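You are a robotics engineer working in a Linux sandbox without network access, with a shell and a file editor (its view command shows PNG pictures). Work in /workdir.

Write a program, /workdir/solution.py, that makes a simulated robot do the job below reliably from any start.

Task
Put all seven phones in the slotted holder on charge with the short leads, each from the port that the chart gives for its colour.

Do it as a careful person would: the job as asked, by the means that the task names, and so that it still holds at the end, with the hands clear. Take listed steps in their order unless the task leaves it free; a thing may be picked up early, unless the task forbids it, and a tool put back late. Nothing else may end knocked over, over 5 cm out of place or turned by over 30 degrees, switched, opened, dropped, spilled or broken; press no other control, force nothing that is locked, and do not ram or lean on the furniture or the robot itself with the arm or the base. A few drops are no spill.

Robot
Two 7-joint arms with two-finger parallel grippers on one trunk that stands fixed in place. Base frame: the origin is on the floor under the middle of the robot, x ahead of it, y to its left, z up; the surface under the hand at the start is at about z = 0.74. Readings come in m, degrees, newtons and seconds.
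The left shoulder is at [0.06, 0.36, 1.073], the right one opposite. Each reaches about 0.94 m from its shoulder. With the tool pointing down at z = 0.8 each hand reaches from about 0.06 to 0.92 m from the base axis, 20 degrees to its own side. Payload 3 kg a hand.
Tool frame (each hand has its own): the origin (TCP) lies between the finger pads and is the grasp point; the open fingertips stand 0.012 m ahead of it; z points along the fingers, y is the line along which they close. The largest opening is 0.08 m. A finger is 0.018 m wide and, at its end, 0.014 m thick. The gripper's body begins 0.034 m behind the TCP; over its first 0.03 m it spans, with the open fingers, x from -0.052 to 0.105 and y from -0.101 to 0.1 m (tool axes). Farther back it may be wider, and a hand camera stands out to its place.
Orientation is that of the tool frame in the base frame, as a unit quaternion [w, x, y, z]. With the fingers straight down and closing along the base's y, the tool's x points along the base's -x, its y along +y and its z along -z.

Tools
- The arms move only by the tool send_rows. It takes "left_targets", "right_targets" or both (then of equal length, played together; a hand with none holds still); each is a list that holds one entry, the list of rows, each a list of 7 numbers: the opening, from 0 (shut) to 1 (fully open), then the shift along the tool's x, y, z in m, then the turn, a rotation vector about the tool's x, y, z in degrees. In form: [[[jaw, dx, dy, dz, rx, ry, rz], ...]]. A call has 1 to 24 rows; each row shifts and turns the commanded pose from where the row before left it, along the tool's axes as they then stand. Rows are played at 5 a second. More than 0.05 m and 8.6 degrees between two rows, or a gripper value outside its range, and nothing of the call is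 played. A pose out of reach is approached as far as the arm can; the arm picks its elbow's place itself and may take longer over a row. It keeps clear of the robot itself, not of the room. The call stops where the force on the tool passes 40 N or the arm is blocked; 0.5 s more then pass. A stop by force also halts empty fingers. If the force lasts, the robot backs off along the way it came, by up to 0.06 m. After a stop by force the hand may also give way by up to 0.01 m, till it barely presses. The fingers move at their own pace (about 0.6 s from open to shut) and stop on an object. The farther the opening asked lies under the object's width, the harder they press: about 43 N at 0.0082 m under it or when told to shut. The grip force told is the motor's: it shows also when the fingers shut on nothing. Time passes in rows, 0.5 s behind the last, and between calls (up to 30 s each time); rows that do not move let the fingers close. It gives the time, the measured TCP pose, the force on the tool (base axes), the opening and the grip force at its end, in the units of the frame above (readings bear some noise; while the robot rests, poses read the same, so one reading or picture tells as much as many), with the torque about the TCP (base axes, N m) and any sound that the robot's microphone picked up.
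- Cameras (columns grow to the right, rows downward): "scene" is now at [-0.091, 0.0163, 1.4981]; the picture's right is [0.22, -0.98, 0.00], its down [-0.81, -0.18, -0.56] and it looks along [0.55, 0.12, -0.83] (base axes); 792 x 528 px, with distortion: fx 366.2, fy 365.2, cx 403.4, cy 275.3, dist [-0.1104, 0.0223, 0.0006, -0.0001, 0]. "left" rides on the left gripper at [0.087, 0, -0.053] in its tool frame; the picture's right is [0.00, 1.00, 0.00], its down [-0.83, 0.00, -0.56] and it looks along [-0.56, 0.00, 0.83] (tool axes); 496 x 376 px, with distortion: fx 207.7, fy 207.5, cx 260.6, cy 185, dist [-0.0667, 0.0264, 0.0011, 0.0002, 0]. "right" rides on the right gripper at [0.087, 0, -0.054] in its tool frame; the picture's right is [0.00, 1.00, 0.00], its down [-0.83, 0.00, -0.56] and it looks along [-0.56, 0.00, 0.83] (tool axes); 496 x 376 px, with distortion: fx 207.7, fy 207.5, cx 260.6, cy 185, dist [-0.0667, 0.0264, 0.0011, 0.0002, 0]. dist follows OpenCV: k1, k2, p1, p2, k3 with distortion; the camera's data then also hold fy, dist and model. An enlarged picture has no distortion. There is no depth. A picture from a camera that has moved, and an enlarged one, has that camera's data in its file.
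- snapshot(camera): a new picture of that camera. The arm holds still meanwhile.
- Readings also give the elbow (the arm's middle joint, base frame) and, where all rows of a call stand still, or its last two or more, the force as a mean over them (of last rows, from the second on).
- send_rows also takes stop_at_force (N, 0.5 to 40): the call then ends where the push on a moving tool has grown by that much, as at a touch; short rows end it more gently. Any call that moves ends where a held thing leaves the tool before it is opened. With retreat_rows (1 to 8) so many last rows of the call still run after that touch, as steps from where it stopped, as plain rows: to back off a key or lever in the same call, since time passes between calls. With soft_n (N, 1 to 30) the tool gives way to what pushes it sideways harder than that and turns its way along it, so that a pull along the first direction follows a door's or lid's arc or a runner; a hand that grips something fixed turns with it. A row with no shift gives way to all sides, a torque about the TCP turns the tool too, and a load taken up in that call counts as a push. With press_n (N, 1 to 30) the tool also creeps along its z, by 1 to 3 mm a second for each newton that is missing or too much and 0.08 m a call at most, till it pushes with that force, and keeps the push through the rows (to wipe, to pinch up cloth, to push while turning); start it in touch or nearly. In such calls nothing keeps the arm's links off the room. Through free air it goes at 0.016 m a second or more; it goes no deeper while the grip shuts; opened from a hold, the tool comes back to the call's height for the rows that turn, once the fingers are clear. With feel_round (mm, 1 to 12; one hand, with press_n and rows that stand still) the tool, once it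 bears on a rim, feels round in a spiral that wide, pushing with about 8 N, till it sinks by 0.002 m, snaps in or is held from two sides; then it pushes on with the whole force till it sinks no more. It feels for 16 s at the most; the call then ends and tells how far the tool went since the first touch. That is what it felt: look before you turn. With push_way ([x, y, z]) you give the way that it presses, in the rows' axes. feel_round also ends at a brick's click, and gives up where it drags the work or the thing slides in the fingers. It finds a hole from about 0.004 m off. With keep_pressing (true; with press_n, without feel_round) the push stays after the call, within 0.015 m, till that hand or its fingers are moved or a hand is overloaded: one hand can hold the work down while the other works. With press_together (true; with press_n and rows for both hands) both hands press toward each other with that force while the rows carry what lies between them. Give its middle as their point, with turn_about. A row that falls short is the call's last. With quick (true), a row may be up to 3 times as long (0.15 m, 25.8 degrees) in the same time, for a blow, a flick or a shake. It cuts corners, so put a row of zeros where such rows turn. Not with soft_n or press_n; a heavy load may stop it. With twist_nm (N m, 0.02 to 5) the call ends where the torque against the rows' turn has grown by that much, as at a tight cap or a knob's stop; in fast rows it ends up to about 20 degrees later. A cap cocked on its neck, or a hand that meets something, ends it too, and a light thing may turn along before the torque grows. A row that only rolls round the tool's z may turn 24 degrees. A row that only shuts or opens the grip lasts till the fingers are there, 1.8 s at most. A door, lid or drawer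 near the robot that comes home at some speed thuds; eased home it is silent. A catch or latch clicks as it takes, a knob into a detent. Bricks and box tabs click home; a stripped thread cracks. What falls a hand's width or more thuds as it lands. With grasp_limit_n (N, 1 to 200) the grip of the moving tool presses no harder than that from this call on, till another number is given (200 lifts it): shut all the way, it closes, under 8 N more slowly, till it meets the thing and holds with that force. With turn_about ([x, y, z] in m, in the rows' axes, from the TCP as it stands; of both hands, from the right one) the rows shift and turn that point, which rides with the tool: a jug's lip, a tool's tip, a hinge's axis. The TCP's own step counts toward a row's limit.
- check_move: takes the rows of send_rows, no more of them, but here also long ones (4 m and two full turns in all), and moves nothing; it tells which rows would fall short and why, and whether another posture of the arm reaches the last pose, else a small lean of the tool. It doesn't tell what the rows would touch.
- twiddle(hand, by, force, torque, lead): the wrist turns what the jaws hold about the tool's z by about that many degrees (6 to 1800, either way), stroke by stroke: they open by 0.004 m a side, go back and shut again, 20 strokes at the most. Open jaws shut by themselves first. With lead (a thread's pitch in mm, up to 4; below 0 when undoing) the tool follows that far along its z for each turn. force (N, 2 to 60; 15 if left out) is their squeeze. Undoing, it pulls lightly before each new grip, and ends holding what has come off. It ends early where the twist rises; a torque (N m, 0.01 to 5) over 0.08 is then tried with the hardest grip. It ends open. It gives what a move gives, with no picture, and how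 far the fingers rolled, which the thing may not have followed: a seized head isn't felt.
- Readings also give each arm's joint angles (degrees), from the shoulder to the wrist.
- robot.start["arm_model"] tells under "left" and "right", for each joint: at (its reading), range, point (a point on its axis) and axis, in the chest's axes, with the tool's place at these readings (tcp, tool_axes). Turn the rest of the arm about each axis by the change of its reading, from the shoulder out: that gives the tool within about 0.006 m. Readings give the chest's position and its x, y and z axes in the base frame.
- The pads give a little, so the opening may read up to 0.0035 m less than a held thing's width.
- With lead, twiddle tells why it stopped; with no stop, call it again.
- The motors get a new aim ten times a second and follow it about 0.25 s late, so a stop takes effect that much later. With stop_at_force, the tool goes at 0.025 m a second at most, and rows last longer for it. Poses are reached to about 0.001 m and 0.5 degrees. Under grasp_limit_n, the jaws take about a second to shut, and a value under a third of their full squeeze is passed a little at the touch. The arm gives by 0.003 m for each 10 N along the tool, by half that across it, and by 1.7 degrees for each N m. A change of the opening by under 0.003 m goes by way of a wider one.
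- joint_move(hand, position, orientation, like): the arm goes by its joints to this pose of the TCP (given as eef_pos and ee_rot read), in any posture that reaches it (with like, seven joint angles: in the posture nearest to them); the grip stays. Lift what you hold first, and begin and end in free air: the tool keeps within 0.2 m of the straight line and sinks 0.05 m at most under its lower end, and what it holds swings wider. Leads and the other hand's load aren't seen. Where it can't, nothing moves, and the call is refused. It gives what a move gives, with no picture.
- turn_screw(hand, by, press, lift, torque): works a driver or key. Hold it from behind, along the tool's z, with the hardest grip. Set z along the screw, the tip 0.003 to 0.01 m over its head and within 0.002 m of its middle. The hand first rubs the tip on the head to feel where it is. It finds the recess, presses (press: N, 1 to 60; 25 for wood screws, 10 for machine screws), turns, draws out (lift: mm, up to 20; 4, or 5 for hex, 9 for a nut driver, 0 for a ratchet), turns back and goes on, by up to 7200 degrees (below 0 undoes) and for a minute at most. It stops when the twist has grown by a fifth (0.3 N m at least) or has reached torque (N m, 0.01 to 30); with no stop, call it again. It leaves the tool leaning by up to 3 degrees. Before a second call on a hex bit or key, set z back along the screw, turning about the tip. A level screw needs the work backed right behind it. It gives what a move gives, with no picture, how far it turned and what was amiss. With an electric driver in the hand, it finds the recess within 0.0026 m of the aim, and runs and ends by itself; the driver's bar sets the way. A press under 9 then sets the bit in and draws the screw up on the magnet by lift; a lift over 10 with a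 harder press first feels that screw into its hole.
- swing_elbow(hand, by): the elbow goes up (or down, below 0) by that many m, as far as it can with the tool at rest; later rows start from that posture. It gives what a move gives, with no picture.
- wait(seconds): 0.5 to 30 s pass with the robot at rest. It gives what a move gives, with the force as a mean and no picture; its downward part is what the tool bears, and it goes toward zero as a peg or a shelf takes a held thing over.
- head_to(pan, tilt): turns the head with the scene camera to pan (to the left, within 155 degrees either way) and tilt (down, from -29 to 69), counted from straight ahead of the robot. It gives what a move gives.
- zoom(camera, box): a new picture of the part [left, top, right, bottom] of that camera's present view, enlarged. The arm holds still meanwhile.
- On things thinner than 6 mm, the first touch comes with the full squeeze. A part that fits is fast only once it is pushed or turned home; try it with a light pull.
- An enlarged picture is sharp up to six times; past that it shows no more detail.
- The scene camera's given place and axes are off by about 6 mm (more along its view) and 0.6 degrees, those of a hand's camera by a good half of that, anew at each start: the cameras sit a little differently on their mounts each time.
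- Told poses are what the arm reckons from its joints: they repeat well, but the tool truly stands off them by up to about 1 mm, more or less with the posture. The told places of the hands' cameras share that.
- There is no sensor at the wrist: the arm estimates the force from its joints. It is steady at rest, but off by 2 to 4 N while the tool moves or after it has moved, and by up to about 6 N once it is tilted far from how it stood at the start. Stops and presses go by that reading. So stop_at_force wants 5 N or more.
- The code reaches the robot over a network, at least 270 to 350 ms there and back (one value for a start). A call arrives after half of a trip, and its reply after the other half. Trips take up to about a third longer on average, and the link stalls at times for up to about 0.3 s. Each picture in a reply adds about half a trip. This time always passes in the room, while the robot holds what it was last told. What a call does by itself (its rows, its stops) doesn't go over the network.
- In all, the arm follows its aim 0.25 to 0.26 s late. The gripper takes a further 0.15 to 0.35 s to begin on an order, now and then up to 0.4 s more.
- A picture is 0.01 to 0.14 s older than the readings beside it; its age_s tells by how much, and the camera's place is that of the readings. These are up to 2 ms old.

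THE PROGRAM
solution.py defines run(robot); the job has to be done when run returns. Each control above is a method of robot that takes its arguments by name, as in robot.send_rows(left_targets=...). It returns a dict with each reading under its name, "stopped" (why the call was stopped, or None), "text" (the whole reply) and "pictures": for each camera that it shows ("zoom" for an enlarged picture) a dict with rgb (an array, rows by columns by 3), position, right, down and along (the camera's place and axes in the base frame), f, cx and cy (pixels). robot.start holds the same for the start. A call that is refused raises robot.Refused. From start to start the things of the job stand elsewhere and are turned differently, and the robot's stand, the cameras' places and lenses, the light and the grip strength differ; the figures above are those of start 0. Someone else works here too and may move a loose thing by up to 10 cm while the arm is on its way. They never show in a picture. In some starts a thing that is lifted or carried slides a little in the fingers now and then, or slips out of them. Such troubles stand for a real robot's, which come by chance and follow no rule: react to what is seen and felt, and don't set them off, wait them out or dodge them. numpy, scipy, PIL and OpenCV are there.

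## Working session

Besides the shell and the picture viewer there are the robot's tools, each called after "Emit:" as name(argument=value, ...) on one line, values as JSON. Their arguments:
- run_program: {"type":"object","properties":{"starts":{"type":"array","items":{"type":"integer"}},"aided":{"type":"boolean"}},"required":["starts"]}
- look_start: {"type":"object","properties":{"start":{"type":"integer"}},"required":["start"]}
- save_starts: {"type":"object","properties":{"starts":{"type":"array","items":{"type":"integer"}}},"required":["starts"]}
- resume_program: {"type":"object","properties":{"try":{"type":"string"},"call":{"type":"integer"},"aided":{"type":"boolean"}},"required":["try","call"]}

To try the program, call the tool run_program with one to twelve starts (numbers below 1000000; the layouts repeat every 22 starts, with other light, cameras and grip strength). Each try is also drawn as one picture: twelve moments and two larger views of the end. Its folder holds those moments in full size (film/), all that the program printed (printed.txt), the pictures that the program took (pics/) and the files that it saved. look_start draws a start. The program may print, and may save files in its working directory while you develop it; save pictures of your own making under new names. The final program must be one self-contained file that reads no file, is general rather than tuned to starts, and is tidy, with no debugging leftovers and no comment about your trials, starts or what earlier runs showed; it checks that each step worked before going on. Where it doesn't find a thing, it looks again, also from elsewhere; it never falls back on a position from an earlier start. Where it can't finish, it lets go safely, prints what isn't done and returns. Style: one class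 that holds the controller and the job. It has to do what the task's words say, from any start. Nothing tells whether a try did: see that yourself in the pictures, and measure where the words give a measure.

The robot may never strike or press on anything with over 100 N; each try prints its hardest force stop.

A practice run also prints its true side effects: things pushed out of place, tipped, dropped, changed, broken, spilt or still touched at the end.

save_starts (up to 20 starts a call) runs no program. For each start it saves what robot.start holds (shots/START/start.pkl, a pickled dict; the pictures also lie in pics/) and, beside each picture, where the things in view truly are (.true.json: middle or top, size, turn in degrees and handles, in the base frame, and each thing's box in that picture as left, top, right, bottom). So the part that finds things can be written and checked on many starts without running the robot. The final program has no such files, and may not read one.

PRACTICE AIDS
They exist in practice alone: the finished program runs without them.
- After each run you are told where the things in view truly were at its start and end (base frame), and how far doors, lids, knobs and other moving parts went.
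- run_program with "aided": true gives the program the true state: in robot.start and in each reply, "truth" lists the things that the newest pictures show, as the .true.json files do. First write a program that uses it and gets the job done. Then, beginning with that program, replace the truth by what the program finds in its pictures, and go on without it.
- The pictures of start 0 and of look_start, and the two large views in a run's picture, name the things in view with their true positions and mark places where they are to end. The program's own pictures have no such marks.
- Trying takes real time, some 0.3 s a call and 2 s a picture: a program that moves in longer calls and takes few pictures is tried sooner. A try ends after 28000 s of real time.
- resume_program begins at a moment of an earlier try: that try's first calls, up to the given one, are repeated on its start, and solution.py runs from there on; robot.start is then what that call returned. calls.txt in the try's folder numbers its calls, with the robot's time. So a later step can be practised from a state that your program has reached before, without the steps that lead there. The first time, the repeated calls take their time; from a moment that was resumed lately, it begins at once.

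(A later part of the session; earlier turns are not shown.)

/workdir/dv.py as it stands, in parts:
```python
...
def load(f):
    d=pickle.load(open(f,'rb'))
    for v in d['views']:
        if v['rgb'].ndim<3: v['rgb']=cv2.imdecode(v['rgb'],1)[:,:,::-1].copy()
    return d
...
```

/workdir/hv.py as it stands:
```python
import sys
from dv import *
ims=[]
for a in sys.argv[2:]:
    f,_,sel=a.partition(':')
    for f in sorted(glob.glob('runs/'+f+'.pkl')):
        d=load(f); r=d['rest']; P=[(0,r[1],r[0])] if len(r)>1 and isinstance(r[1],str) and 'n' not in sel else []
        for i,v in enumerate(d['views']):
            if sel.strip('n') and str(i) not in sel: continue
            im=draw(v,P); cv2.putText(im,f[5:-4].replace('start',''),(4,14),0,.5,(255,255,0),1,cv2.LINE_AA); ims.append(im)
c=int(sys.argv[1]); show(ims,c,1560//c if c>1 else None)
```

View /workdir/viz/a.png

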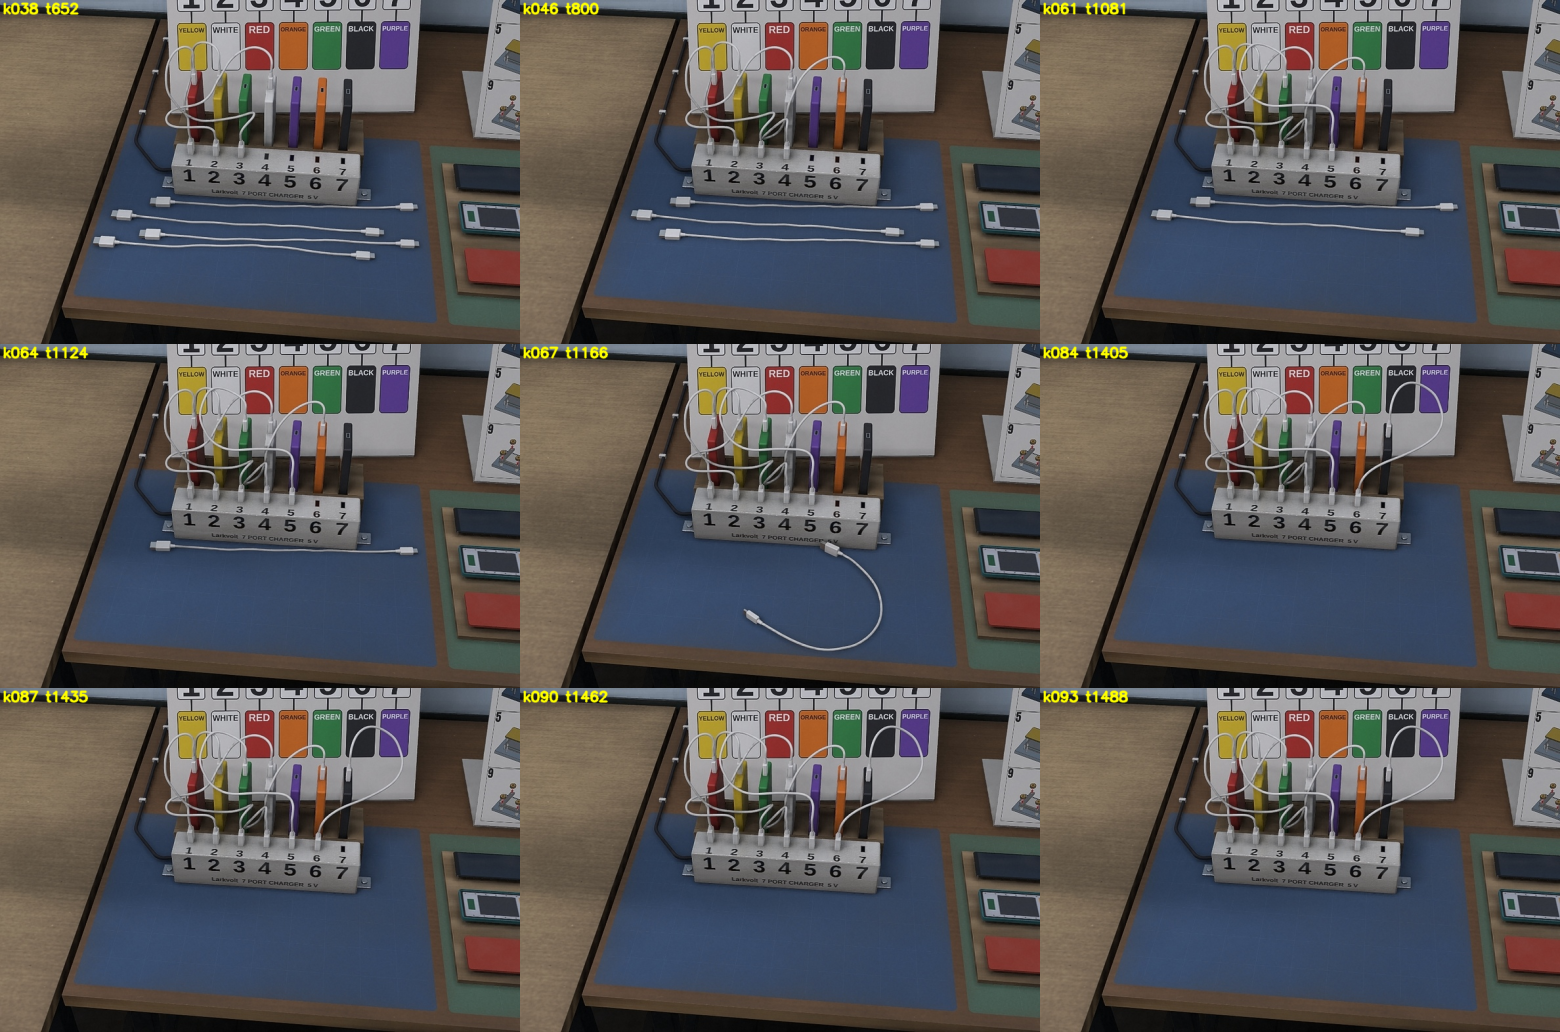

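```bash
cd /workdir; grep -v "slots\|open?" runs/027_start23/log.txt | grep -B12 -A6 "TROUBLE advance the wide" | cut -c1-150; echo ====; grep -v "truth\|slots\|open?" runs/027_start9/log.txt | grep -B26 -A8 "TROUBLE advance the hang" | cut -c1-150; grep -c "refused" runs/027_start*/log.txt | tr '\n' ' '; grep -h "DRIFT\|rise" runs/027_start*/log.txt | cut -c1-140 | head -12
```

```text
  299 #147   gripped 0.0109 [-0.3  0.1  0.2] lean -0 yaw -0
  301 #148 step 2 [] {'r': ('slim', False)}
  314 #156   hang left wide 0.38 [58. 32. 24.] [-36.3  24.5  41. ] tilt [-24.   5.] twist 3 
  314 #156     truth [ 14.8 -44.9 -40. ] yaw 179.0 tilt 6
  322 #160   hang left wide 0.56 [90. 75.  7.] [ 7.7 -7.9 -3.6] tilt [ 2. -3.] twist 5 
  322 #160     truth [-2.2  3.6  1.6] yaw 177.0 tilt 2
  331 #164   hang left wide 0.74 [87. 75. 76.] [ 5.8 -4.4 -0.4] tilt [ 1. -2.] twist 4 
  331 #164     truth [-0.3  0.  -1.6] yaw 177.0 tilt 2
  337 #168   hang left wide 0.75 [87. 80. 75.] [ 5.7 -4.4 -0.4] tilt [ 1. -2.] twist 4 
  337 #168     truth [-0.2  0.  -1.6] yaw 177.0 tilt 2
  337 #168   grip cost 5 True room 0.013 strain 0.34
  346 #171   taken 0.0 lean 49 True
  346 #171 TROUBLE advance the wide plug is not in the fingers (0.0 m)
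  353 #178 HEARD ['heard: thud']
  357 #179 step 2 [] {'r': ('slim', False)}
  367 #187   hang left wide 0.71 [87. 75. 69.] [6.9 0.2 0.3] tilt [ 1. -1.] twist 4 
  367 #187     truth [-0.4 -0.6 -1.2] yaw 177.0 tilt 2
  373 #191   hang left wide 0.73 [88. 75. 73.] [6.8 0.2 0.4] tilt [ 1. -2.] twist 4 
  373 #191     truth [-0.3 -0.5 -1.4] yaw 177.0 tilt 2
====
  256 #132 step 2 [] {'l': ('wide', False), 'r': ('slim', True)}
  268 #139   hang left wide 0.73 [84. 65. 69.] [ 7.1  2.7 -2.7] tilt [ 5. -5.] twist 22 
  274 #143   hang left wide 0.73 [84. 66. 70.] [ 7.   2.7 -2.3] tilt [ 6. -5.] twist 22 
  274 #143   grip cost 17 True room 0.010 strain 0.29
  282 #146   taken 0.007 lean 49 True
  282 #146 step 2 [] {'r': ('slim', True), 'l': ('wide', True)}
  288 #148   bring right 0.64 stages 4
  298 #156   inspect right slim 0.90 [ 3.9  0.7 -0.1] tilt 1
  303 #158   touch right slim [0.3 0.  3.1] False
  306 #159   felt [-0.4  1.4 -0. ] True [2.2, 0.7, 1.4]  it sank and bears again, or is held fro
  318 #166 step 2 ['slim'] {'l': ('wide', True)}
  325 #168   bring left 0.73 stages 4
  335 #176   inspect left wide 0.94 [-0.3  0.2  0.2] tilt -0
  338 #177 INJECT rows left wide [-21.4  76.   47.1]
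  342 #180 TROUBLE advance injected drop
  362 #193 step 2 ['slim'] {}
  366 #195   bring right 0.64 stages 4
  382 #204 HEARD ['heard: pop']
  392 #209 step 2 [] {'r': ('slim', True)}
  403 #215   hang left wide 0.35 [35. 41. 28.] [57.9 51.3 27.3] tilt [ 4. 63.] twist -55 
  412 #219   hang left wide 0.34 [32. 41. 26.] [57.7 51.8 27.3] tilt [ 5. 63.] twist -56 
  426 #227   hang left wide 0.29 [ 1.  1. 87.] [63.1 74.8 38. ] tilt [ 6. 81.] twist -72 B
  436 #231   hang left wide 0.24 [ 0.  4. 65.] [56.1 51.  75.8] tilt [-0. 59.] twist 2 B
  445 #235   hang left wide 0.28 [ 0.  1. 83.] [59.8 65.5 55.8] tilt [ 6. 74.] twist 37 B
  454 #239   hang left wide 0.27 [ 0.  0. 82.] [60.4 65.3 55.1] tilt [ 4. 83.] twist 82 B
  464 #243   hang left wide 0.28 [ 0.  2. 82.] [59.7 64.4 56.8] tilt [ 2. 87.] twist -86 B
  483 #248 TROUBLE advance the hanging wide plug could not be taken
  492 #255 step 2 [] {}
  492 #258 choose 1.40 {'lw': 1.4, 'ls': 1.65, 'rw': 1.65, 'rs': 1.4}
  492 #258 pick right slim [-200 -116 3.4] head -82 pitch 1 roll 0
  508 #263   fit 0.94 top 0.92 [-199 -119 4.3] head -81 pitch 1 roll 7 crowd 0.00
  513 #266   gripped 0.011 [0.5 0.1 0.2] lean -0 yaw -0
  515 #267 step 2 [] {'r': ('slim', False)}
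  526 #273   hang left wide 0.43 [ 9. 70. 53.] [10.8  9.6  9.7] tilt [8. 1.] twist 52 
  535 #277   hang left wide 0.67 [71. 73. 62.] [13.9 15.1  7.9] tilt [10.  7.] twist 49 
runs/027_start10/log.txt:0 runs/027_start11/log.txt:0 runs/027_start13/log.txt:0 runs/027_start15/log.txt:1 runs/027_start16/log.txt:0 runs/027_start18/log.txt:0 runs/027_start23/log.txt:0 runs/027_start24/log.txt:0 runs/027_start3/log.txt:0 runs/027_start9/log.txt:0 
```

```bash
cd /workdir; cat > tk.py <<'E'
import glob,pickle,sys
r,a,b=sys.argv[1],float(sys.argv[2]),float(sys.argv[3])
for f in sorted(glob.glob('runs/%s/k*.pkl'%r)):
    t=pickle.load(open(f,'rb'))['state']['t']
    if a<t<b: print(f.split('/')[-1][:-4],t,end='; ')
print()
E
python3 tk.py 027_start23 330 375; python3 tk.py 027_start9 335 495; grep -E "^(16[89]|17[0-9]) " runs/027_start23/moves.txt | cut -c1-200;  grep -B3 -A3 refused runs/027_start15/log.txt | cut -c1-140
```

```text
k018_hang 331.3; k019_hang 337.2; k020_trouble 345.8; k021_hang 367.3; k022_hang 373.4; 
k017_trouble 342.2; k018_hang 402.9; k019_hang 411.9; k020_hang 426.2; k021_hang 435.5; k022_hang 444.9; k023_hang 454.1; k024_hang 463.7; k025_trouble 483.1; k026_survey 491.8; 
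169 342.6 send_ l n5 p[0.44, 0.044, 0.838] q[2, 20, 29, 140, 94, 36, -153] F[0.9, -0.3, 0.4] w0.0360  (10 31) 
170 344.3 send_ l n4 p[0.436, 0.01, 0.829] q[5, 24, 31, 136, 97, 32, -154] F[0.2, 1.3, 0.3] w0.0360  (1 32) 
171 345.8 send_ l n1 p[0.436, 0.01, 0.829] q[5, 24, 31, 136, 97, 32, -154] F[0.7, 0.4, -0.4] w0.0000  
175 349.1 send_ l n1 p[0.436, 0.01, 0.829] q[5, 24, 31, 136, 97, 32, -154] F[0.8, 0.2, -0.9] w0.0119  
176 350.8 send_ l n3 p[0.418, 0.041, 0.904] q[2, 5, 32, 146, 92, 40, -143] F[0.4, -0.5, -1.5] w0.0119  (7 36) 
177 352.9 joint l n0 p[0.428, 0.211, 0.962] q[0, -20, 16, 160, 68, 40, -99] F[-0.2, -1.1, -1.0] w0.0119  
178 355.2 joint l n0 p[0.44, 0.38, 1.022] q[-6, -29, -3, 158, 22, 47, -53] F[0.6, 0.9, -0.3] w0.0119  heard: thud 
179 357.0 joint l n0 p[0.45, 0.55, 1.08] q[-6, -21, -18, 138, -7, 62, -20] F[0.0, 0.0, -0.7] w0.0119  
  488 #257   felt [ 0.4  1.1 -0.2] True [0.2, -1.2, 1.3]  it sank and bears again, or is held fro
  496 #261 step 3 ['slim'] {'l': ('wide', True)}
  503 #263   bring left 0.88 stages 5
  505 #265   refused left [469.  152.7 927.2] 0.03
  512 #269   bring left 0.78 stages 1
  517 #274   slots {0: [-0.3, 0.8], -37: [-0.2, 0.9], -75: [-0.1, 1.0], -113: [-0.1, 1.3], -151: [0.0, 1.6]}
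  517 #274   inspect left wide 0.86 [0.5 0.1 1. ] tilt -3
```

```bash
cd /workdir; python3 hv.py 3 '027_start23/k019*' '027_start23/k020*' '027_start9/k017*:0' '027_start9/k019*:02' '027_start9/k024*:02n' '027_start9/k026*:0'
```

```text
(no output)
```

View /workdir/viz/a.png

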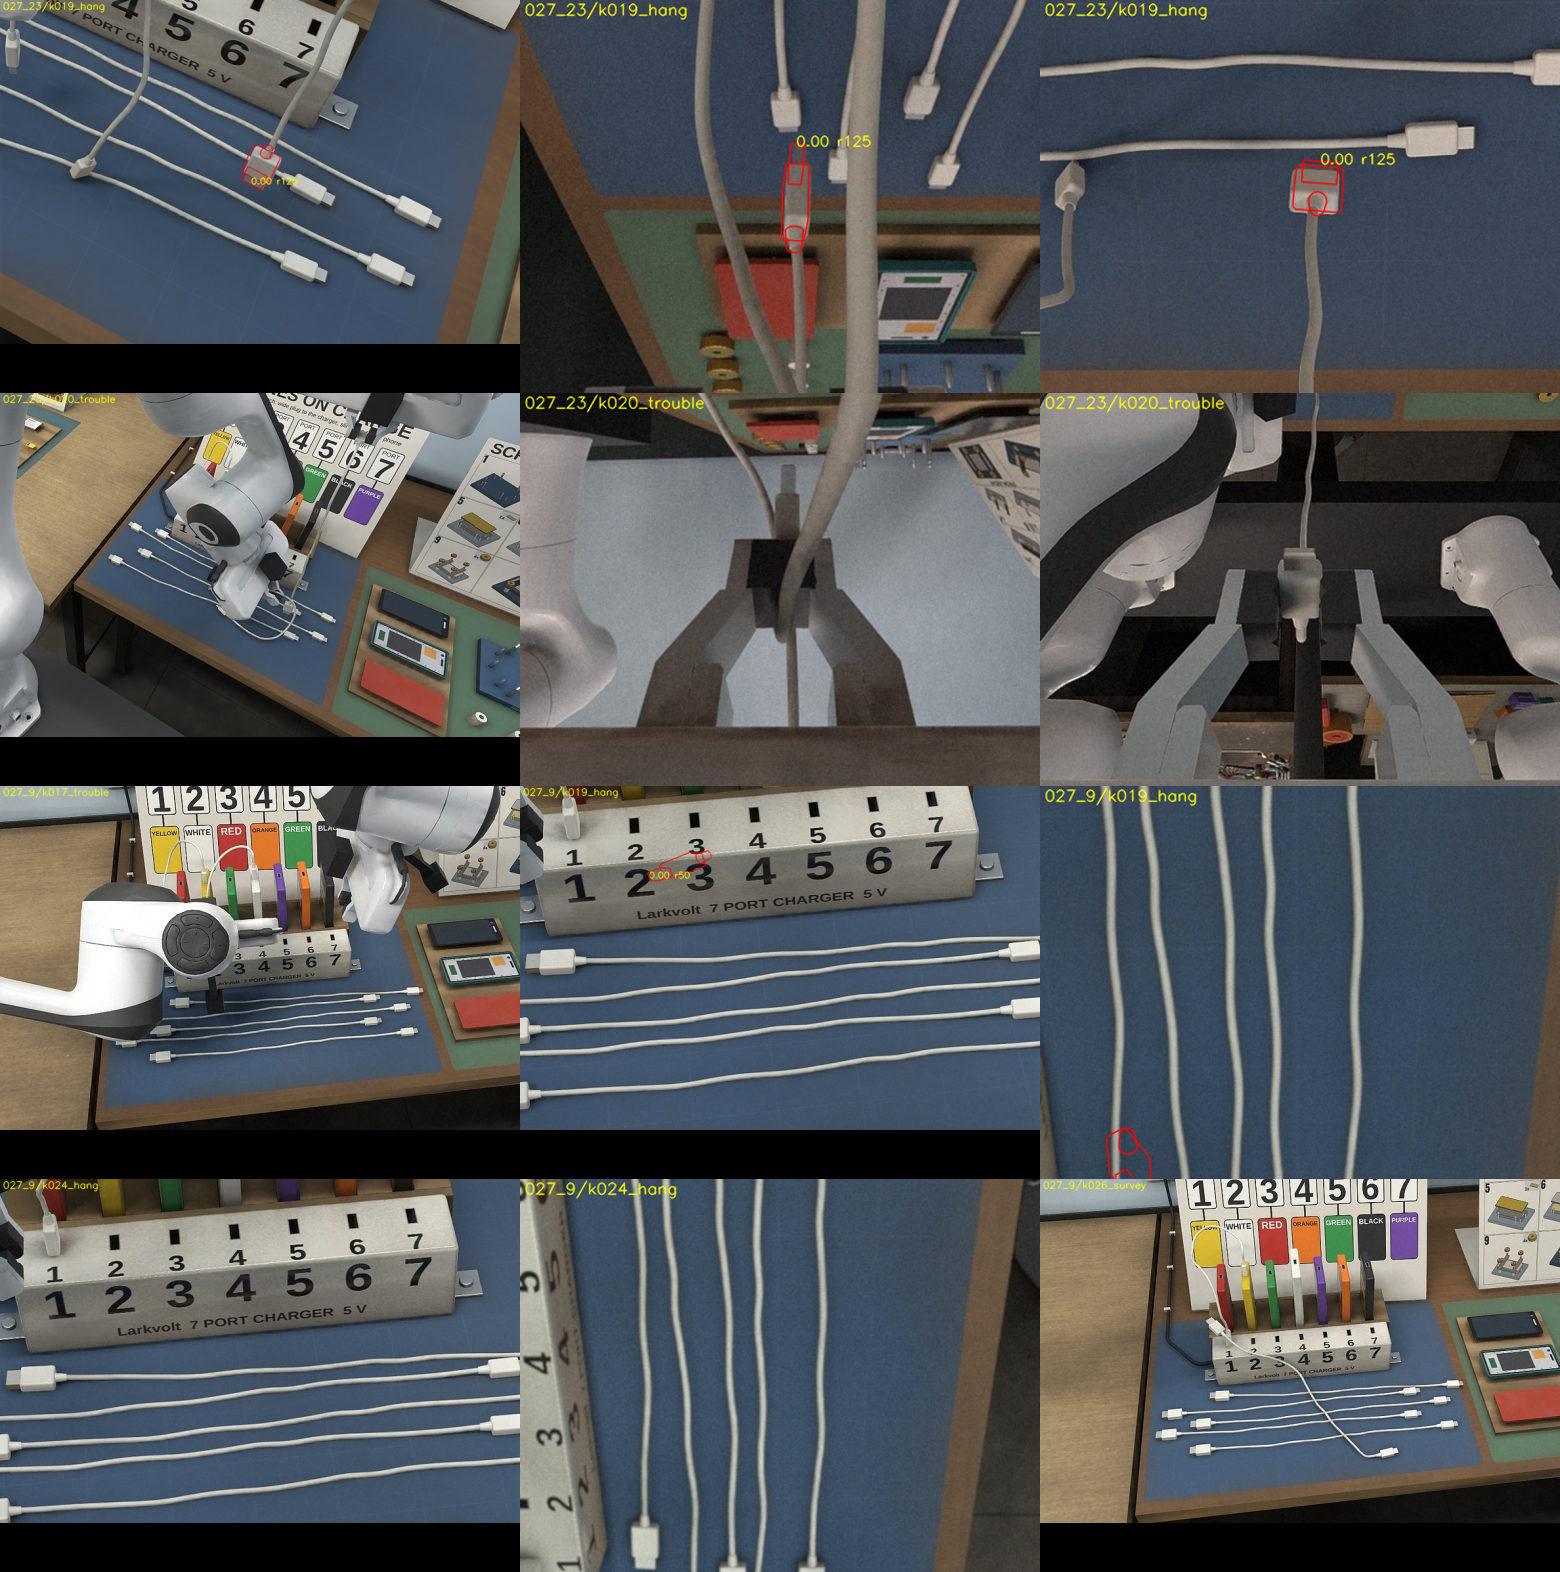

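```bash
cd /workdir && ls && wc -l src/*.py && cat src/a_head.py
```

```text
__pycache__
at.py
ba0.pkl
base.py
base2.py
cal.pkl
dev.py
dev_data.py
dv.py
e1.py
ed.py
exp1.py
geo.py
hv.py
insp.pkl
keep_019.py
keep_022.py
keep_024.py
keep_025.py
keep_026.py
kin.py
kv.py
lg.py
main.py
mk.sh
mkfinal.py
mont.py
p1.py
p10.py
p11.py
p12.py
p13.py
p2.py
p3.py
p4.py
p5.py
p6.py
p7.py
p8.py
p9.py
pics
pk.py
runs
shots
solution.py
src
src_old1
src_old2
src_old3
start0
sv.py
t1.py
t10.py
t11.py
t12.py
t13.py
t14.py
t15.py
t16.py
t17.py
t18.py
t19.py
t2.py
t20.py
t21.py
t22.py
t23.py
t24.py
t25.py
t26.py
t27.py
t28.py
t28k.py
t29.py
t3.py
t30.py
t31.py
t31p.py
t32.py
t33.py
t34.py
t35.py
t36.py
t37.py
t38.py
t39.py
t4.py
t40.py
t41.py
t42.py
t43.py
t44.py
t45.py
t46.py
t47.py
t48.py
t49.py
t5.py
t50.py
t51.py
t52.py
t53.py
t54.py
t55.py
t6.py
t7.py
t8.py
t9.py
test_drop.py
test_fault.py
test_kink.py
test_pick.py
tile.py
tk.py
viz
wide.pkl
  216 src/a_head.py
  364 src/b_plug.py
  288 src/c_robot.py
  214 src/d_station.py
  653 src/e_leads.py
    4 src/z_run.py
 1739 total
"""Puts the seven phones on charge, lead by lead.

The plugs lie flat but go in upright. So one hand lifts a lead by one end, the
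other takes the plug that hangs below, and then they change roles. Both plugs
are then held by their flats from behind and are pushed home one after the other.
Lengths are in metres, angles in degrees, poses are 4 x 4 matrices.
A plug's frame lies at its shoulder: z to the tip, x across its width.
The station's frame lies at the middle port: x to the phones, y to port 1.
"""
import functools
import itertools

import cv2
import numpy as np
from scipy.optimize import least_squares, linear_sum_assignment
from scipy.spatial.transform import Rotation

X, Y, Z = np.eye(3)
HANDS = ("left", "right")
SIDE = {"left": 1, "right": -1}
OTHER = {"left": "right", "right": "left"}
DOWN = np.diag([-1.0, 1.0, -1.0])
FULL_OPENING = 0.08
FINGER_TIP = 0.012
FINGER_HALF = 0.009
FINGER_THICK = 0.014
LEAN = 49
GRIP_FRONT = -0.0102
TABLE_HEIGHT = 0.74
POSTURES = np.array([[15, 10, 5, 130, 0, 50, 20], [40, 10, -12, 130, 12, 50, 20], [-10, 10, 22, 130, -12, 50, 20],
                     [65, 10, -30, 130, 25, 50, 20], [-45, 75, 77, 128, -132, 70, 97], [-20, 65, 70, 115, -115, 65, 85],
                     [115, -70, -105, 140, -135, 60, 90]])
FOLDED_ELBOW = 147
TROUBLES_A_PORT = 6
MOST_TROUBLES = 36

COUNT = 7
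PITCH = 0.038
SOCKET_ROW = np.array([0.066, 0.0, 0.0782])
MAT_LEVEL = -0.0616
STATION_BOXES = np.array([((-0.033, 0.021), (-0.141, 0.141), (-0.07, 0.0)),
                          ((-0.017, 0.007), (-0.162, 0.162), (-0.07, MAT_LEVEL + 0.006)),
                          ((-0.01, 0.01), (-0.12, 0.12), (-0.07, 0.06)),
                          ((0.02, 0.115), (-0.145, 0.145), (-0.07, -0.005)),
                          ((0.031, 0.103), (-0.124, 0.124), (-0.07, SOCKET_ROW[2]))])
PORT_HALF = (0.0062, 0.0025)
SOCKET_HALF = (0.0043, 0.0015)
SLOT_HALF = {"wide": PORT_HALF, "slim": SOCKET_HALF}
PLUGS = {
    "wide": {"width": 0.016, "thick": 0.008, "length": 0.022, "shell": (0.012, 0.0045, 0.009)},
    "slim": {"width": 0.012, "thick": 0.0065, "length": 0.020, "shell": (0.0084, 0.0026, 0.0065)},
}
OTHER_END = {"wide": "slim", "slim": "wide"}
RELIEF = 0.007
PLAN_HEIGHT = 0.003
RESTING_PLAY = (0.004, 0.002, 0.004, 8, 10, 20)
CABLE_RADIUS = 0.002
COLOURS = {
    "red": (190, 45, 40), "orange": (225, 120, 35), "yellow": (225, 195, 45),
    "green": (55, 145, 70), "purple": (110, 60, 170), "white": (225, 225, 220),
    "black": (40, 40, 42),
}


def pose(position=(0, 0, 0), axes=np.eye(3)):
    matrix = np.eye(4)
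    matrix[:3, :3], matrix[:3, 3] = axes, position
    return matrix


def inverse(matrix):
    return pose(-matrix[:3, :3].T @ matrix[:3, 3], matrix[:3, :3].T)


def unit(vector):
    return np.asarray(vector, float) / np.linalg.norm(vector)


def turn(axis, degrees):
    return Rotation.from_rotvec(unit(axis) * np.radians(degrees)).as_matrix()


def axes_of(z, y):
    """Right-handed axes with the given z, and y as near to the given one as can be."""
    z = unit(z)
    y = unit(y - z * np.dot(y, z))
    return np.stack([np.cross(y, z), y, z], axis=1)


def shifted(matrix, shift):
    return pose(shift) @ matrix


def nudge(change):
    """The pose of a shift and a rotation vector (radians), given as six numbers."""
    return pose(change[:3], cv2.Rodrigues(np.asarray(change[3:], float))[0])


def carry(matrix, points):
    return np.asarray(points, float) @ matrix[:3, :3].T + matrix[:3, 3]


def rotation_between(a, b):
    return Rotation.from_matrix(a[:3, :3].T @ b[:3, :3]).as_rotvec()


def gap(a, b):
    """Distance and angle between two poses."""
    return np.linalg.norm(a[:3, 3] - b[:3, 3]), np.degrees(np.linalg.norm(rotation_between(a, b)))


def between(a, b, share):
    axes = a[:3, :3] @ cv2.Rodrigues(rotation_between(a, b) * share)[0]
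    return pose(a[:3, 3] + (b[:3, 3] - a[:3, 3]) * share, axes)


def steps_between(a, b, step, swing):
    distance, angle = gap(a, b)
    return max(1, int(np.ceil(max(distance / step, angle / swing))))


def routes(a, b):
    """Ways for a hand between two poses: straight, upright in between, and the long way round."""
    (ax, ay), (bx, by) = a[:2, 1], b[:2, 1]
    swing = np.degrees(np.arctan2(ax * by - ay * bx, ax * bx + ay * by))
    if gap(a, b)[1] < 170:
        yield [b]
    for total in (swing, swing - np.copysign(360, swing)):
        yield [pose(between(a, b, share)[:3, 3], turn(Z, total * share) @ axes_of(-Z, a[:3, 1]))
               for share in (1 / 3, 2 / 3)] + [b]


def camera_pose(picture):
    return pose(picture["position"], axes_of(picture["along"], np.asarray(picture["down"])))


def project(view, points):
    local = carry(inverse(view["pose"]), points)
    return local[..., :2] / np.maximum(local[..., 2:], 1e-3) * view["f"] + view["centre"]


def rays(view, pixels):
    flat = (np.asarray(pixels, float) - view["centre"]) / view["f"]
    return np.concatenate([flat, np.ones_like(flat[..., :1])], axis=-1) @ view["pose"][:3, :3].T


def sample(image, pixels, outside=None):
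    """The image's values at a grid of pixel positions."""
    pixels = np.asarray(pixels, np.float32)
    border = cv2.BORDER_REPLICATE if outside is None else cv2.BORDER_CONSTANT
    return cv2.remap(image, pixels[..., 0], pixels[..., 1], cv2.INTER_LINEAR,
                     borderMode=border, borderValue=outside or 0)


def in_picture(view, pixels, margin=0):
    size = np.array(view["rgb"].shape[1::-1])
    return ((pixels >= margin) & (pixels <= size - 1 - margin)).all(axis=-1)


def disc(radius):
    size = 2 * int(round(radius)) + 1
    return cv2.getStructuringElement(cv2.MORPH_ELLIPSE, (size, size))


def box_corners(half_x, half_y, low, high):
    return np.array(list(itertools.product((-half_x, half_x), (-half_y, half_y), (low, high))))


def grid(plane, xs, ys):
    """Points of a plane: rows along its x, columns along its y."""
    xs, ys = np.meshgrid(xs, ys, indexing="ij")
    return carry(plane, np.stack([xs, ys, np.zeros_like(xs)], axis=-1))


def span(half, step):
    count = int(round(half / step))
    return np.arange(-count, count + 1) * step


def peak(scores):
    """Row and column of the highest score, to a fraction of a cell."""
    row, column = np.unravel_index(scores.argmax(), scores.shape)

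    def fraction(line, at):
        if not 0 < at < len(line) - 1:
            return at
        before, top, after = line[at - 1:at + 2]
        return at + 0.5 * (before - after) / min(before - 2 * top + after, -1e-9)
    return np.array([fraction(scores[:, column], row), fraction(scores[row], column)])


def slot_match(patch, half, step, rim):
    """How well a dark slot with a lighter rim fits at each cell of a rectified patch."""
    inside = [np.clip((size - abs(span(size + rim, step))) / (2 * step) + 0.5, 0, 1) for size in half]
    template = (1 - np.outer(*inside)).astype(np.float32)
    margins = [(size // 2, size // 2) for size in template.shape]
    return cv2.matchTemplate(np.pad(patch, margins, "edge"), template, cv2.TM_CCOEFF_NORMED)


def colour_costs(colours):
    """Unlikeness of RGB samples to each named colour, whatever the brightness."""
    def features(rgb):
        rgb = np.log(np.asarray(rgb, float) + 12)
        level = rgb.mean(axis=-1, keepdims=True)
        return np.concatenate([rgb - level, 0.6 * level], axis=-1)
    seen, known = features(colours), features(list(COLOURS.values()))
    seen = seen - seen.mean(axis=0) + known.mean(axis=0)
    return np.linalg.norm(seen[:, None] - known[None], axis=2)


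def name_colours(colours):
    """One name each for seven RGB samples, and the worst unlikeness."""
    costs = colour_costs(colours)
    rows, columns = linear_sum_assignment(costs)
    return [list(COLOURS)[column] for column in columns], costs[rows, columns].max()
```

```bash
cd /workdir && cat src/d_station.py
```

```text
    # The station

    def at(self, x, y, z):
        return carry(self.station, [x, y, z])

    def ports(self):
        return carry(self.station, np.outer((COUNT // 2 - np.arange(COUNT)) * PITCH, Y))

    def clearance(self, tool, opening):
        """How far the hand at this pose keeps from the charger, the holder and the phones."""
        points = carry(inverse(self.station) @ tool, hand_points(round(opening, 3)))
        return box_distance(points, STATION_BOXES.mean(axis=2), np.diff(STATION_BOXES, axis=2)[..., 0] / 2)

    def headroom(self, tool):
        """How far a hand keeps from the table, and from the station with the leads that arch over it."""
        points = carry(tool, hand_points(0.036))
        if self.station is None:
            return points[:, 2].min() - TABLE_HEIGHT - 0.2
        arches = box_distance(carry(inverse(self.station), points), np.array([[0.09, 0, 0.07]]), [0.1, 0.13, 0.13])
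        return min(points[:, 2].min() - self.at(0, 0, MAT_LEVEL)[2], arches, self.clearance(tool, 0.036))

    def find_station(self):
        """Finds the row of ports with the row of sockets behind it, from the head."""
        for head, middle in ((None, 0.0), ((0, 50), 0.0), ((25, 50), 0.3), ((-25, 50), -0.3)):
            if head:
                self.turn_head(*head)
            plane = pose([0.65, middle, TABLE_HEIGHT - MAT_LEVEL])
            view = self.look("scene", grid(plane, [-0.2, 0.28], [-0.33, 0.33]).reshape(-1, 3))
            score, self.station = self.search_rows(view, plane)
            if score > 0.5:
                self.sockets = self.ports() + self.station[:3, :3] @ SOCKET_ROW
                return
        raise RuntimeError("the charger was not found")

    @staticmethod
    def search_rows(view, plane, step=0.001):
        """The best row of seven evenly spaced slots: its score and its frame."""
        grey = np.log(view["rgb"].mean(axis=2, dtype=np.float32) + 10)
        xs, ys = span(0.28, step), span(0.36, step)
        ports, sockets = (
            slot_match(sample(grey, project(view, grid(shifted(plane, Z * height), xs, ys))), half, step, 0.003)
            for height, half in ((0, PORT_HALF), (SOCKET_ROW[2], SOCKET_HALF)))
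        peaks = np.argwhere((ports == cv2.dilate(ports, np.ones((7, 7)))) & (ports > 0.5))
        ports, sockets = cv2.dilate(ports, np.ones((3, 3))), cv2.dilate(sockets, np.ones((9, 9)))
        length = (COUNT - 1) * PITCH / step
        best = (0.0, None)
        for right in peaks:
            offsets = peaks - right
            for offset in offsets[(abs(np.hypot(*offsets.T) / length - 1) < 0.06) & (offsets[:, 1] > 0.9 * length)]:
                cells = right + np.outer(np.linspace(0, 1, COUNT), offset)
                axes = axes_of(Z, np.r_[offset, 0])
                in_front = sample(ports, cells[None, :, ::-1], 0)
                behind = sample(sockets, (cells + axes[:2, 0] * SOCKET_ROW[0] / step)[None, :, ::-1], 0)
                score = 0.35 * (in_front.mean() + in_front.min()) + 0.3 * behind.mean()
                if score > best[0]:
                    best = (score, plane @ pose([*(cells.mean(axis=0) * step + [xs[0], ys[0]]), 0], axes))
        return best

    def slot_scores(self, view, slot, half, reach, step):
        """Match of one slot round its expected place."""
        rgb = view["rgb"].astype(np.float32)
        grey = rgb.mean(axis=2) if half == PORT_HALF else rgb.min(axis=2) + 0.3 * rgb.max(axis=2)
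        cells = span(reach + 0.008, step)
        patch = sample(grey, project(view, grid(pose(slot, self.station[:3, :3]), cells, cells)))
        edge = int(round(0.008 / step))
        return slot_match(patch, half, step, 0.001)[edge:-edge, edge:-edge]

    def sight_row(self, view, slots, half, reach, step=0.00025):
        """Pixel positions of a row's slots, by number; the row as a whole is found first."""
        scores = [self.slot_scores(view, slot, half, reach, step) for slot in slots]
        common = peak(cv2.GaussianBlur(sum(cv2.dilate(score, np.ones((9, 9))) for score in scores), (0, 0), 3))
        rows, columns = np.indices(scores[0].shape)
        far = np.hypot(rows - common[0], columns - common[1]) * step > 0.003
        sightings = {}
        for number, (slot, score) in enumerate(zip(slots, scores)):
            score = np.where(far, np.minimum(score, 0.3), score)
            shift = (peak(score) - len(score) // 2) * step
            pixel = project(view, slot + self.station[:3, :2] @ shift)
            if score.max() > 0.6 and in_picture(view, pixel, 10):
                sightings[number] = pixel
        return sightings

    def calibrate(self):
        """Measures the slots and the cameras' true mounts together, from several views and a touch."""
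        views, heights = [self.look("scene", np.vstack([self.ports(), self.sockets]), 0.03)], []
        for hand in HANDS:
            stands = []
            for side, back, yaw in ((0, 42, 0), (-25, 25, -45), (20, 36, 30)):
                axes = (self.station[:3, :3] @ turn(X, side * SIDE[hand]) @ turn(Y, -back)
                        @ turn(Z, yaw * SIDE[hand]) @ axes_of(-Z, X))
                stands.append(self.viewpoint(hand, self.at(*SOCKET_ROW / 2), axes, 0.23))
            self.opening[hand] = FULL_OPENING
            self.jump(hand, *stands)
            for stand in stands:
                self.go(hand, stand)
                if len(views) == 1:
                    self.refind_station(hand)
                views.append(self.look(hand, np.vstack([self.ports(), self.sockets]), 0.025))
            if self.adjust(views, 0.012, heights) > 1.0:
                raise RuntimeError("the ports and sockets could not be measured")
            heights.append(self.feel_height(hand))
            self.rest(hand)
        if self.adjust(views, 0.006, heights) > 1.0:
            raise RuntimeError("the ports and sockets could not be measured")
        return [self.corrected(view) for view in views]

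    def refind_station(self, hand):
        """Finds the rows anew from close by, and moves the head camera's reckoning along."""
        score, station = self.search_rows(self.look(hand, np.vstack([self.ports(), self.sockets]), 0.05), self.station)
        if score < 0.5:
            raise RuntimeError("the charger is not where the head saw it")
        self.correction["scene"][:3] += self.mounted("scene")[:3, :3].T @ (station - self.station)[:3, 3]
        self.station = station
        self.sockets = self.ports() + station[:3, :3] @ SOCKET_ROW

    def feel_height(self, hand):
        """The height of the charger's top, felt with the edge of the fingertips in front of the ports."""
        edge = pose([FINGER_HALF, 0, FINGER_TIP])
        touch = self.station @ pose([-0.016, PITCH / 2 * SIDE[hand], 0], turn(Y, -25) @ DOWN) @ inverse(edge)
        self.opening[hand] = 0.004
        self.go(hand, shifted(touch, self.station[:3, :3] @ [-0.04, 0, 0.1]), shifted(touch, Z * 0.014))
        self.travel({hand: [shifted(touch, Z * -0.014)]}, step=0.0012, stop_at_force=6)
        felt = self.state["stopped"]
        height = (self.tool(hand) @ edge)[2, 3]
        self.go(hand, shifted(touch, Z * 0.03), shifted(touch, self.station[:3, :3] @ [-0.08, 0, 0.16]))
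        if not felt or abs(height - self.station[2, 3]) > 0.012:
            raise RuntimeError("the charger's top was not felt where it was seen")
        return height

    def adjust(self, views, reach, heights):
        """Fits the station and the mounts to the slots seen; gives the usual error in pixels."""
        sightings = []
        for index, view in enumerate(map(self.corrected, views)):
            for first, slots, half in ((0, self.ports(), PORT_HALF), (COUNT, self.sockets, SOCKET_HALF)):
                found = self.sight_row(view, slots, half, reach)
                sightings += [(index, first + number, pixel) for number, pixel in found.items()]
        if len(sightings) < 4 * len(views):
            return np.inf
        shots, numbers, pixels = (np.array(column) for column in zip(*sightings))
        cameras, station = list(self.correction), self.station
        ports = carry(inverse(station), self.ports())
        play = np.array([[0.006, 0.006, 0.015, 0.01, 0.01, 0.01] if camera == "scene"
                         else np.repeat([0.0035, 0.006], 3) for camera in cameras])

        def unpack(values):
            place, sockets, corrections, wobbles = np.split(values, np.cumsum([4, 3 * COUNT, play.size]))
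            return (station @ nudge([*place[:3], 0, 0, place[3]]), sockets.reshape(-1, 3),
                    corrections.reshape(-1, 6), wobbles.reshape(-1, 6))

        def residuals(values):
            place, offsets, corrections, wobbles = unpack(values)
            points = carry(place, np.vstack([ports, ports + SOCKET_ROW + offsets]))
            seen = np.array([project(self.corrected(view, corrections[cameras.index(view["camera"])] + wobble), points)
                             for view, wobble in zip(views, wobbles)])
            parts = ((seen[shots, numbers] - pixels) / 0.4, offsets / 0.001, (place[2, 3] - np.array(heights)) / 0.0005,
                     corrections / play, wobbles / np.repeat([0.0006, 0.002], 3))
            return np.concatenate([part.ravel() for part in parts])

        guess = np.r_[np.zeros(4 + 3 * COUNT), *self.correction.values(), np.zeros(6 * len(views))]
        fit = least_squares(residuals, guess, loss="soft_l1", f_scale=2, x_scale=0.001)
        self.station, offsets, corrections, _ = unpack(fit.x)
        self.sockets = carry(self.station, ports + SOCKET_ROW + offsets)
        self.correction = dict(zip(cameras, corrections))
        return 0.4 * np.median(abs(fit.fun[:2 * len(sightings)]))

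    def phone_colours(self, views):
        """The phones' colours from left to right, read on their top ends beside the sockets."""
        along = np.r_[np.linspace(-0.022, -0.009, 6), np.linspace(0.009, 0.022, 6)]
        colours = []
        for socket in self.sockets:
            points = grid(pose(socket, self.station[:3, :3]), along, span(0.002, 0.001))
            samples = [sample(view["rgb"], project(view, points)) for view in views]
            colours.append(np.median(np.reshape(samples, (-1, 3)), axis=0))
        names, worst = name_colours(colours)
        if worst > 0.7:
            raise RuntimeError("the phones' colours could not be told")
        return names

    def read_chart(self):
        """The colours of the chart's cards, from port 1 to port 7."""
        for width in (0.3, 0.45):
            view = self.look("scene", [self.at(x, y, z) for x in (0.1, 0.3) for y in (-width, width)
                                       for z in (-0.02, 0.24)])
            worst, names = self.read_cards(view)
            if worst < 0.6:
                return names
        raise RuntimeError("the chart could not be read")

    def read_cards(self, view):
        rgb = cv2.GaussianBlur(view["rgb"], (0, 0), 1).astype(np.float32)
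        shown = np.ones(rgb.shape[:2], np.uint8)
        for socket in self.sockets:
            outline = carry(pose(socket, self.station[:3, :3]), box_corners(0.038, 0.009, -0.14, 0.002))
            cv2.fillConvexPoly(shown, cv2.convexHull(project(view, outline).astype(np.int32)), 0)
        scale = view["f"] / np.linalg.norm(self.at(0.2, 0, 0.1) - view["pose"][:3, 3])
        vivid = (rgb.max(axis=2) > 1.9 * rgb.min(axis=2) + 5).astype(np.uint8) & shown
        vivid = cv2.morphologyEx(vivid, cv2.MORPH_OPEN, disc(0.009 * scale))
        _, _, stats, centres = cv2.connectedComponentsWithStats(vivid)
        areas = stats[:, cv2.CC_STAT_AREA] / scale ** 2
        centres = centres[(areas > 0.0008) & (areas < 0.008)]
        cells = np.stack(np.meshgrid(span(0.3, 0.05), span(0.3, 0.05)), axis=-1).reshape(-1, 2)
        best = (np.inf, None)
        for left, right in itertools.combinations(sorted(centres, key=lambda centre: centre[0]), 2):
            for first, last in itertools.combinations(range(COUNT), 2):
                pitch = (right - left) / (last - first)
                if last - first < 3 or not 0.03 < pitch[0] / scale < 0.09 or abs(pitch[1]) > 0.6 * pitch[0]:
                    continue
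                pixels = (left + np.outer(np.arange(COUNT) - first, pitch))[:, None] + cells * pitch[0]
                weights = sample(shown.astype(np.float32), pixels, 0)[..., None]
                if weights.mean(axis=1).min() > 0.3:
                    names, worst = name_colours((sample(rgb, pixels) * weights).sum(axis=1) / weights.sum(axis=1))
                    best = min(best, (worst, names), key=lambda found: found[0])
        return best
```

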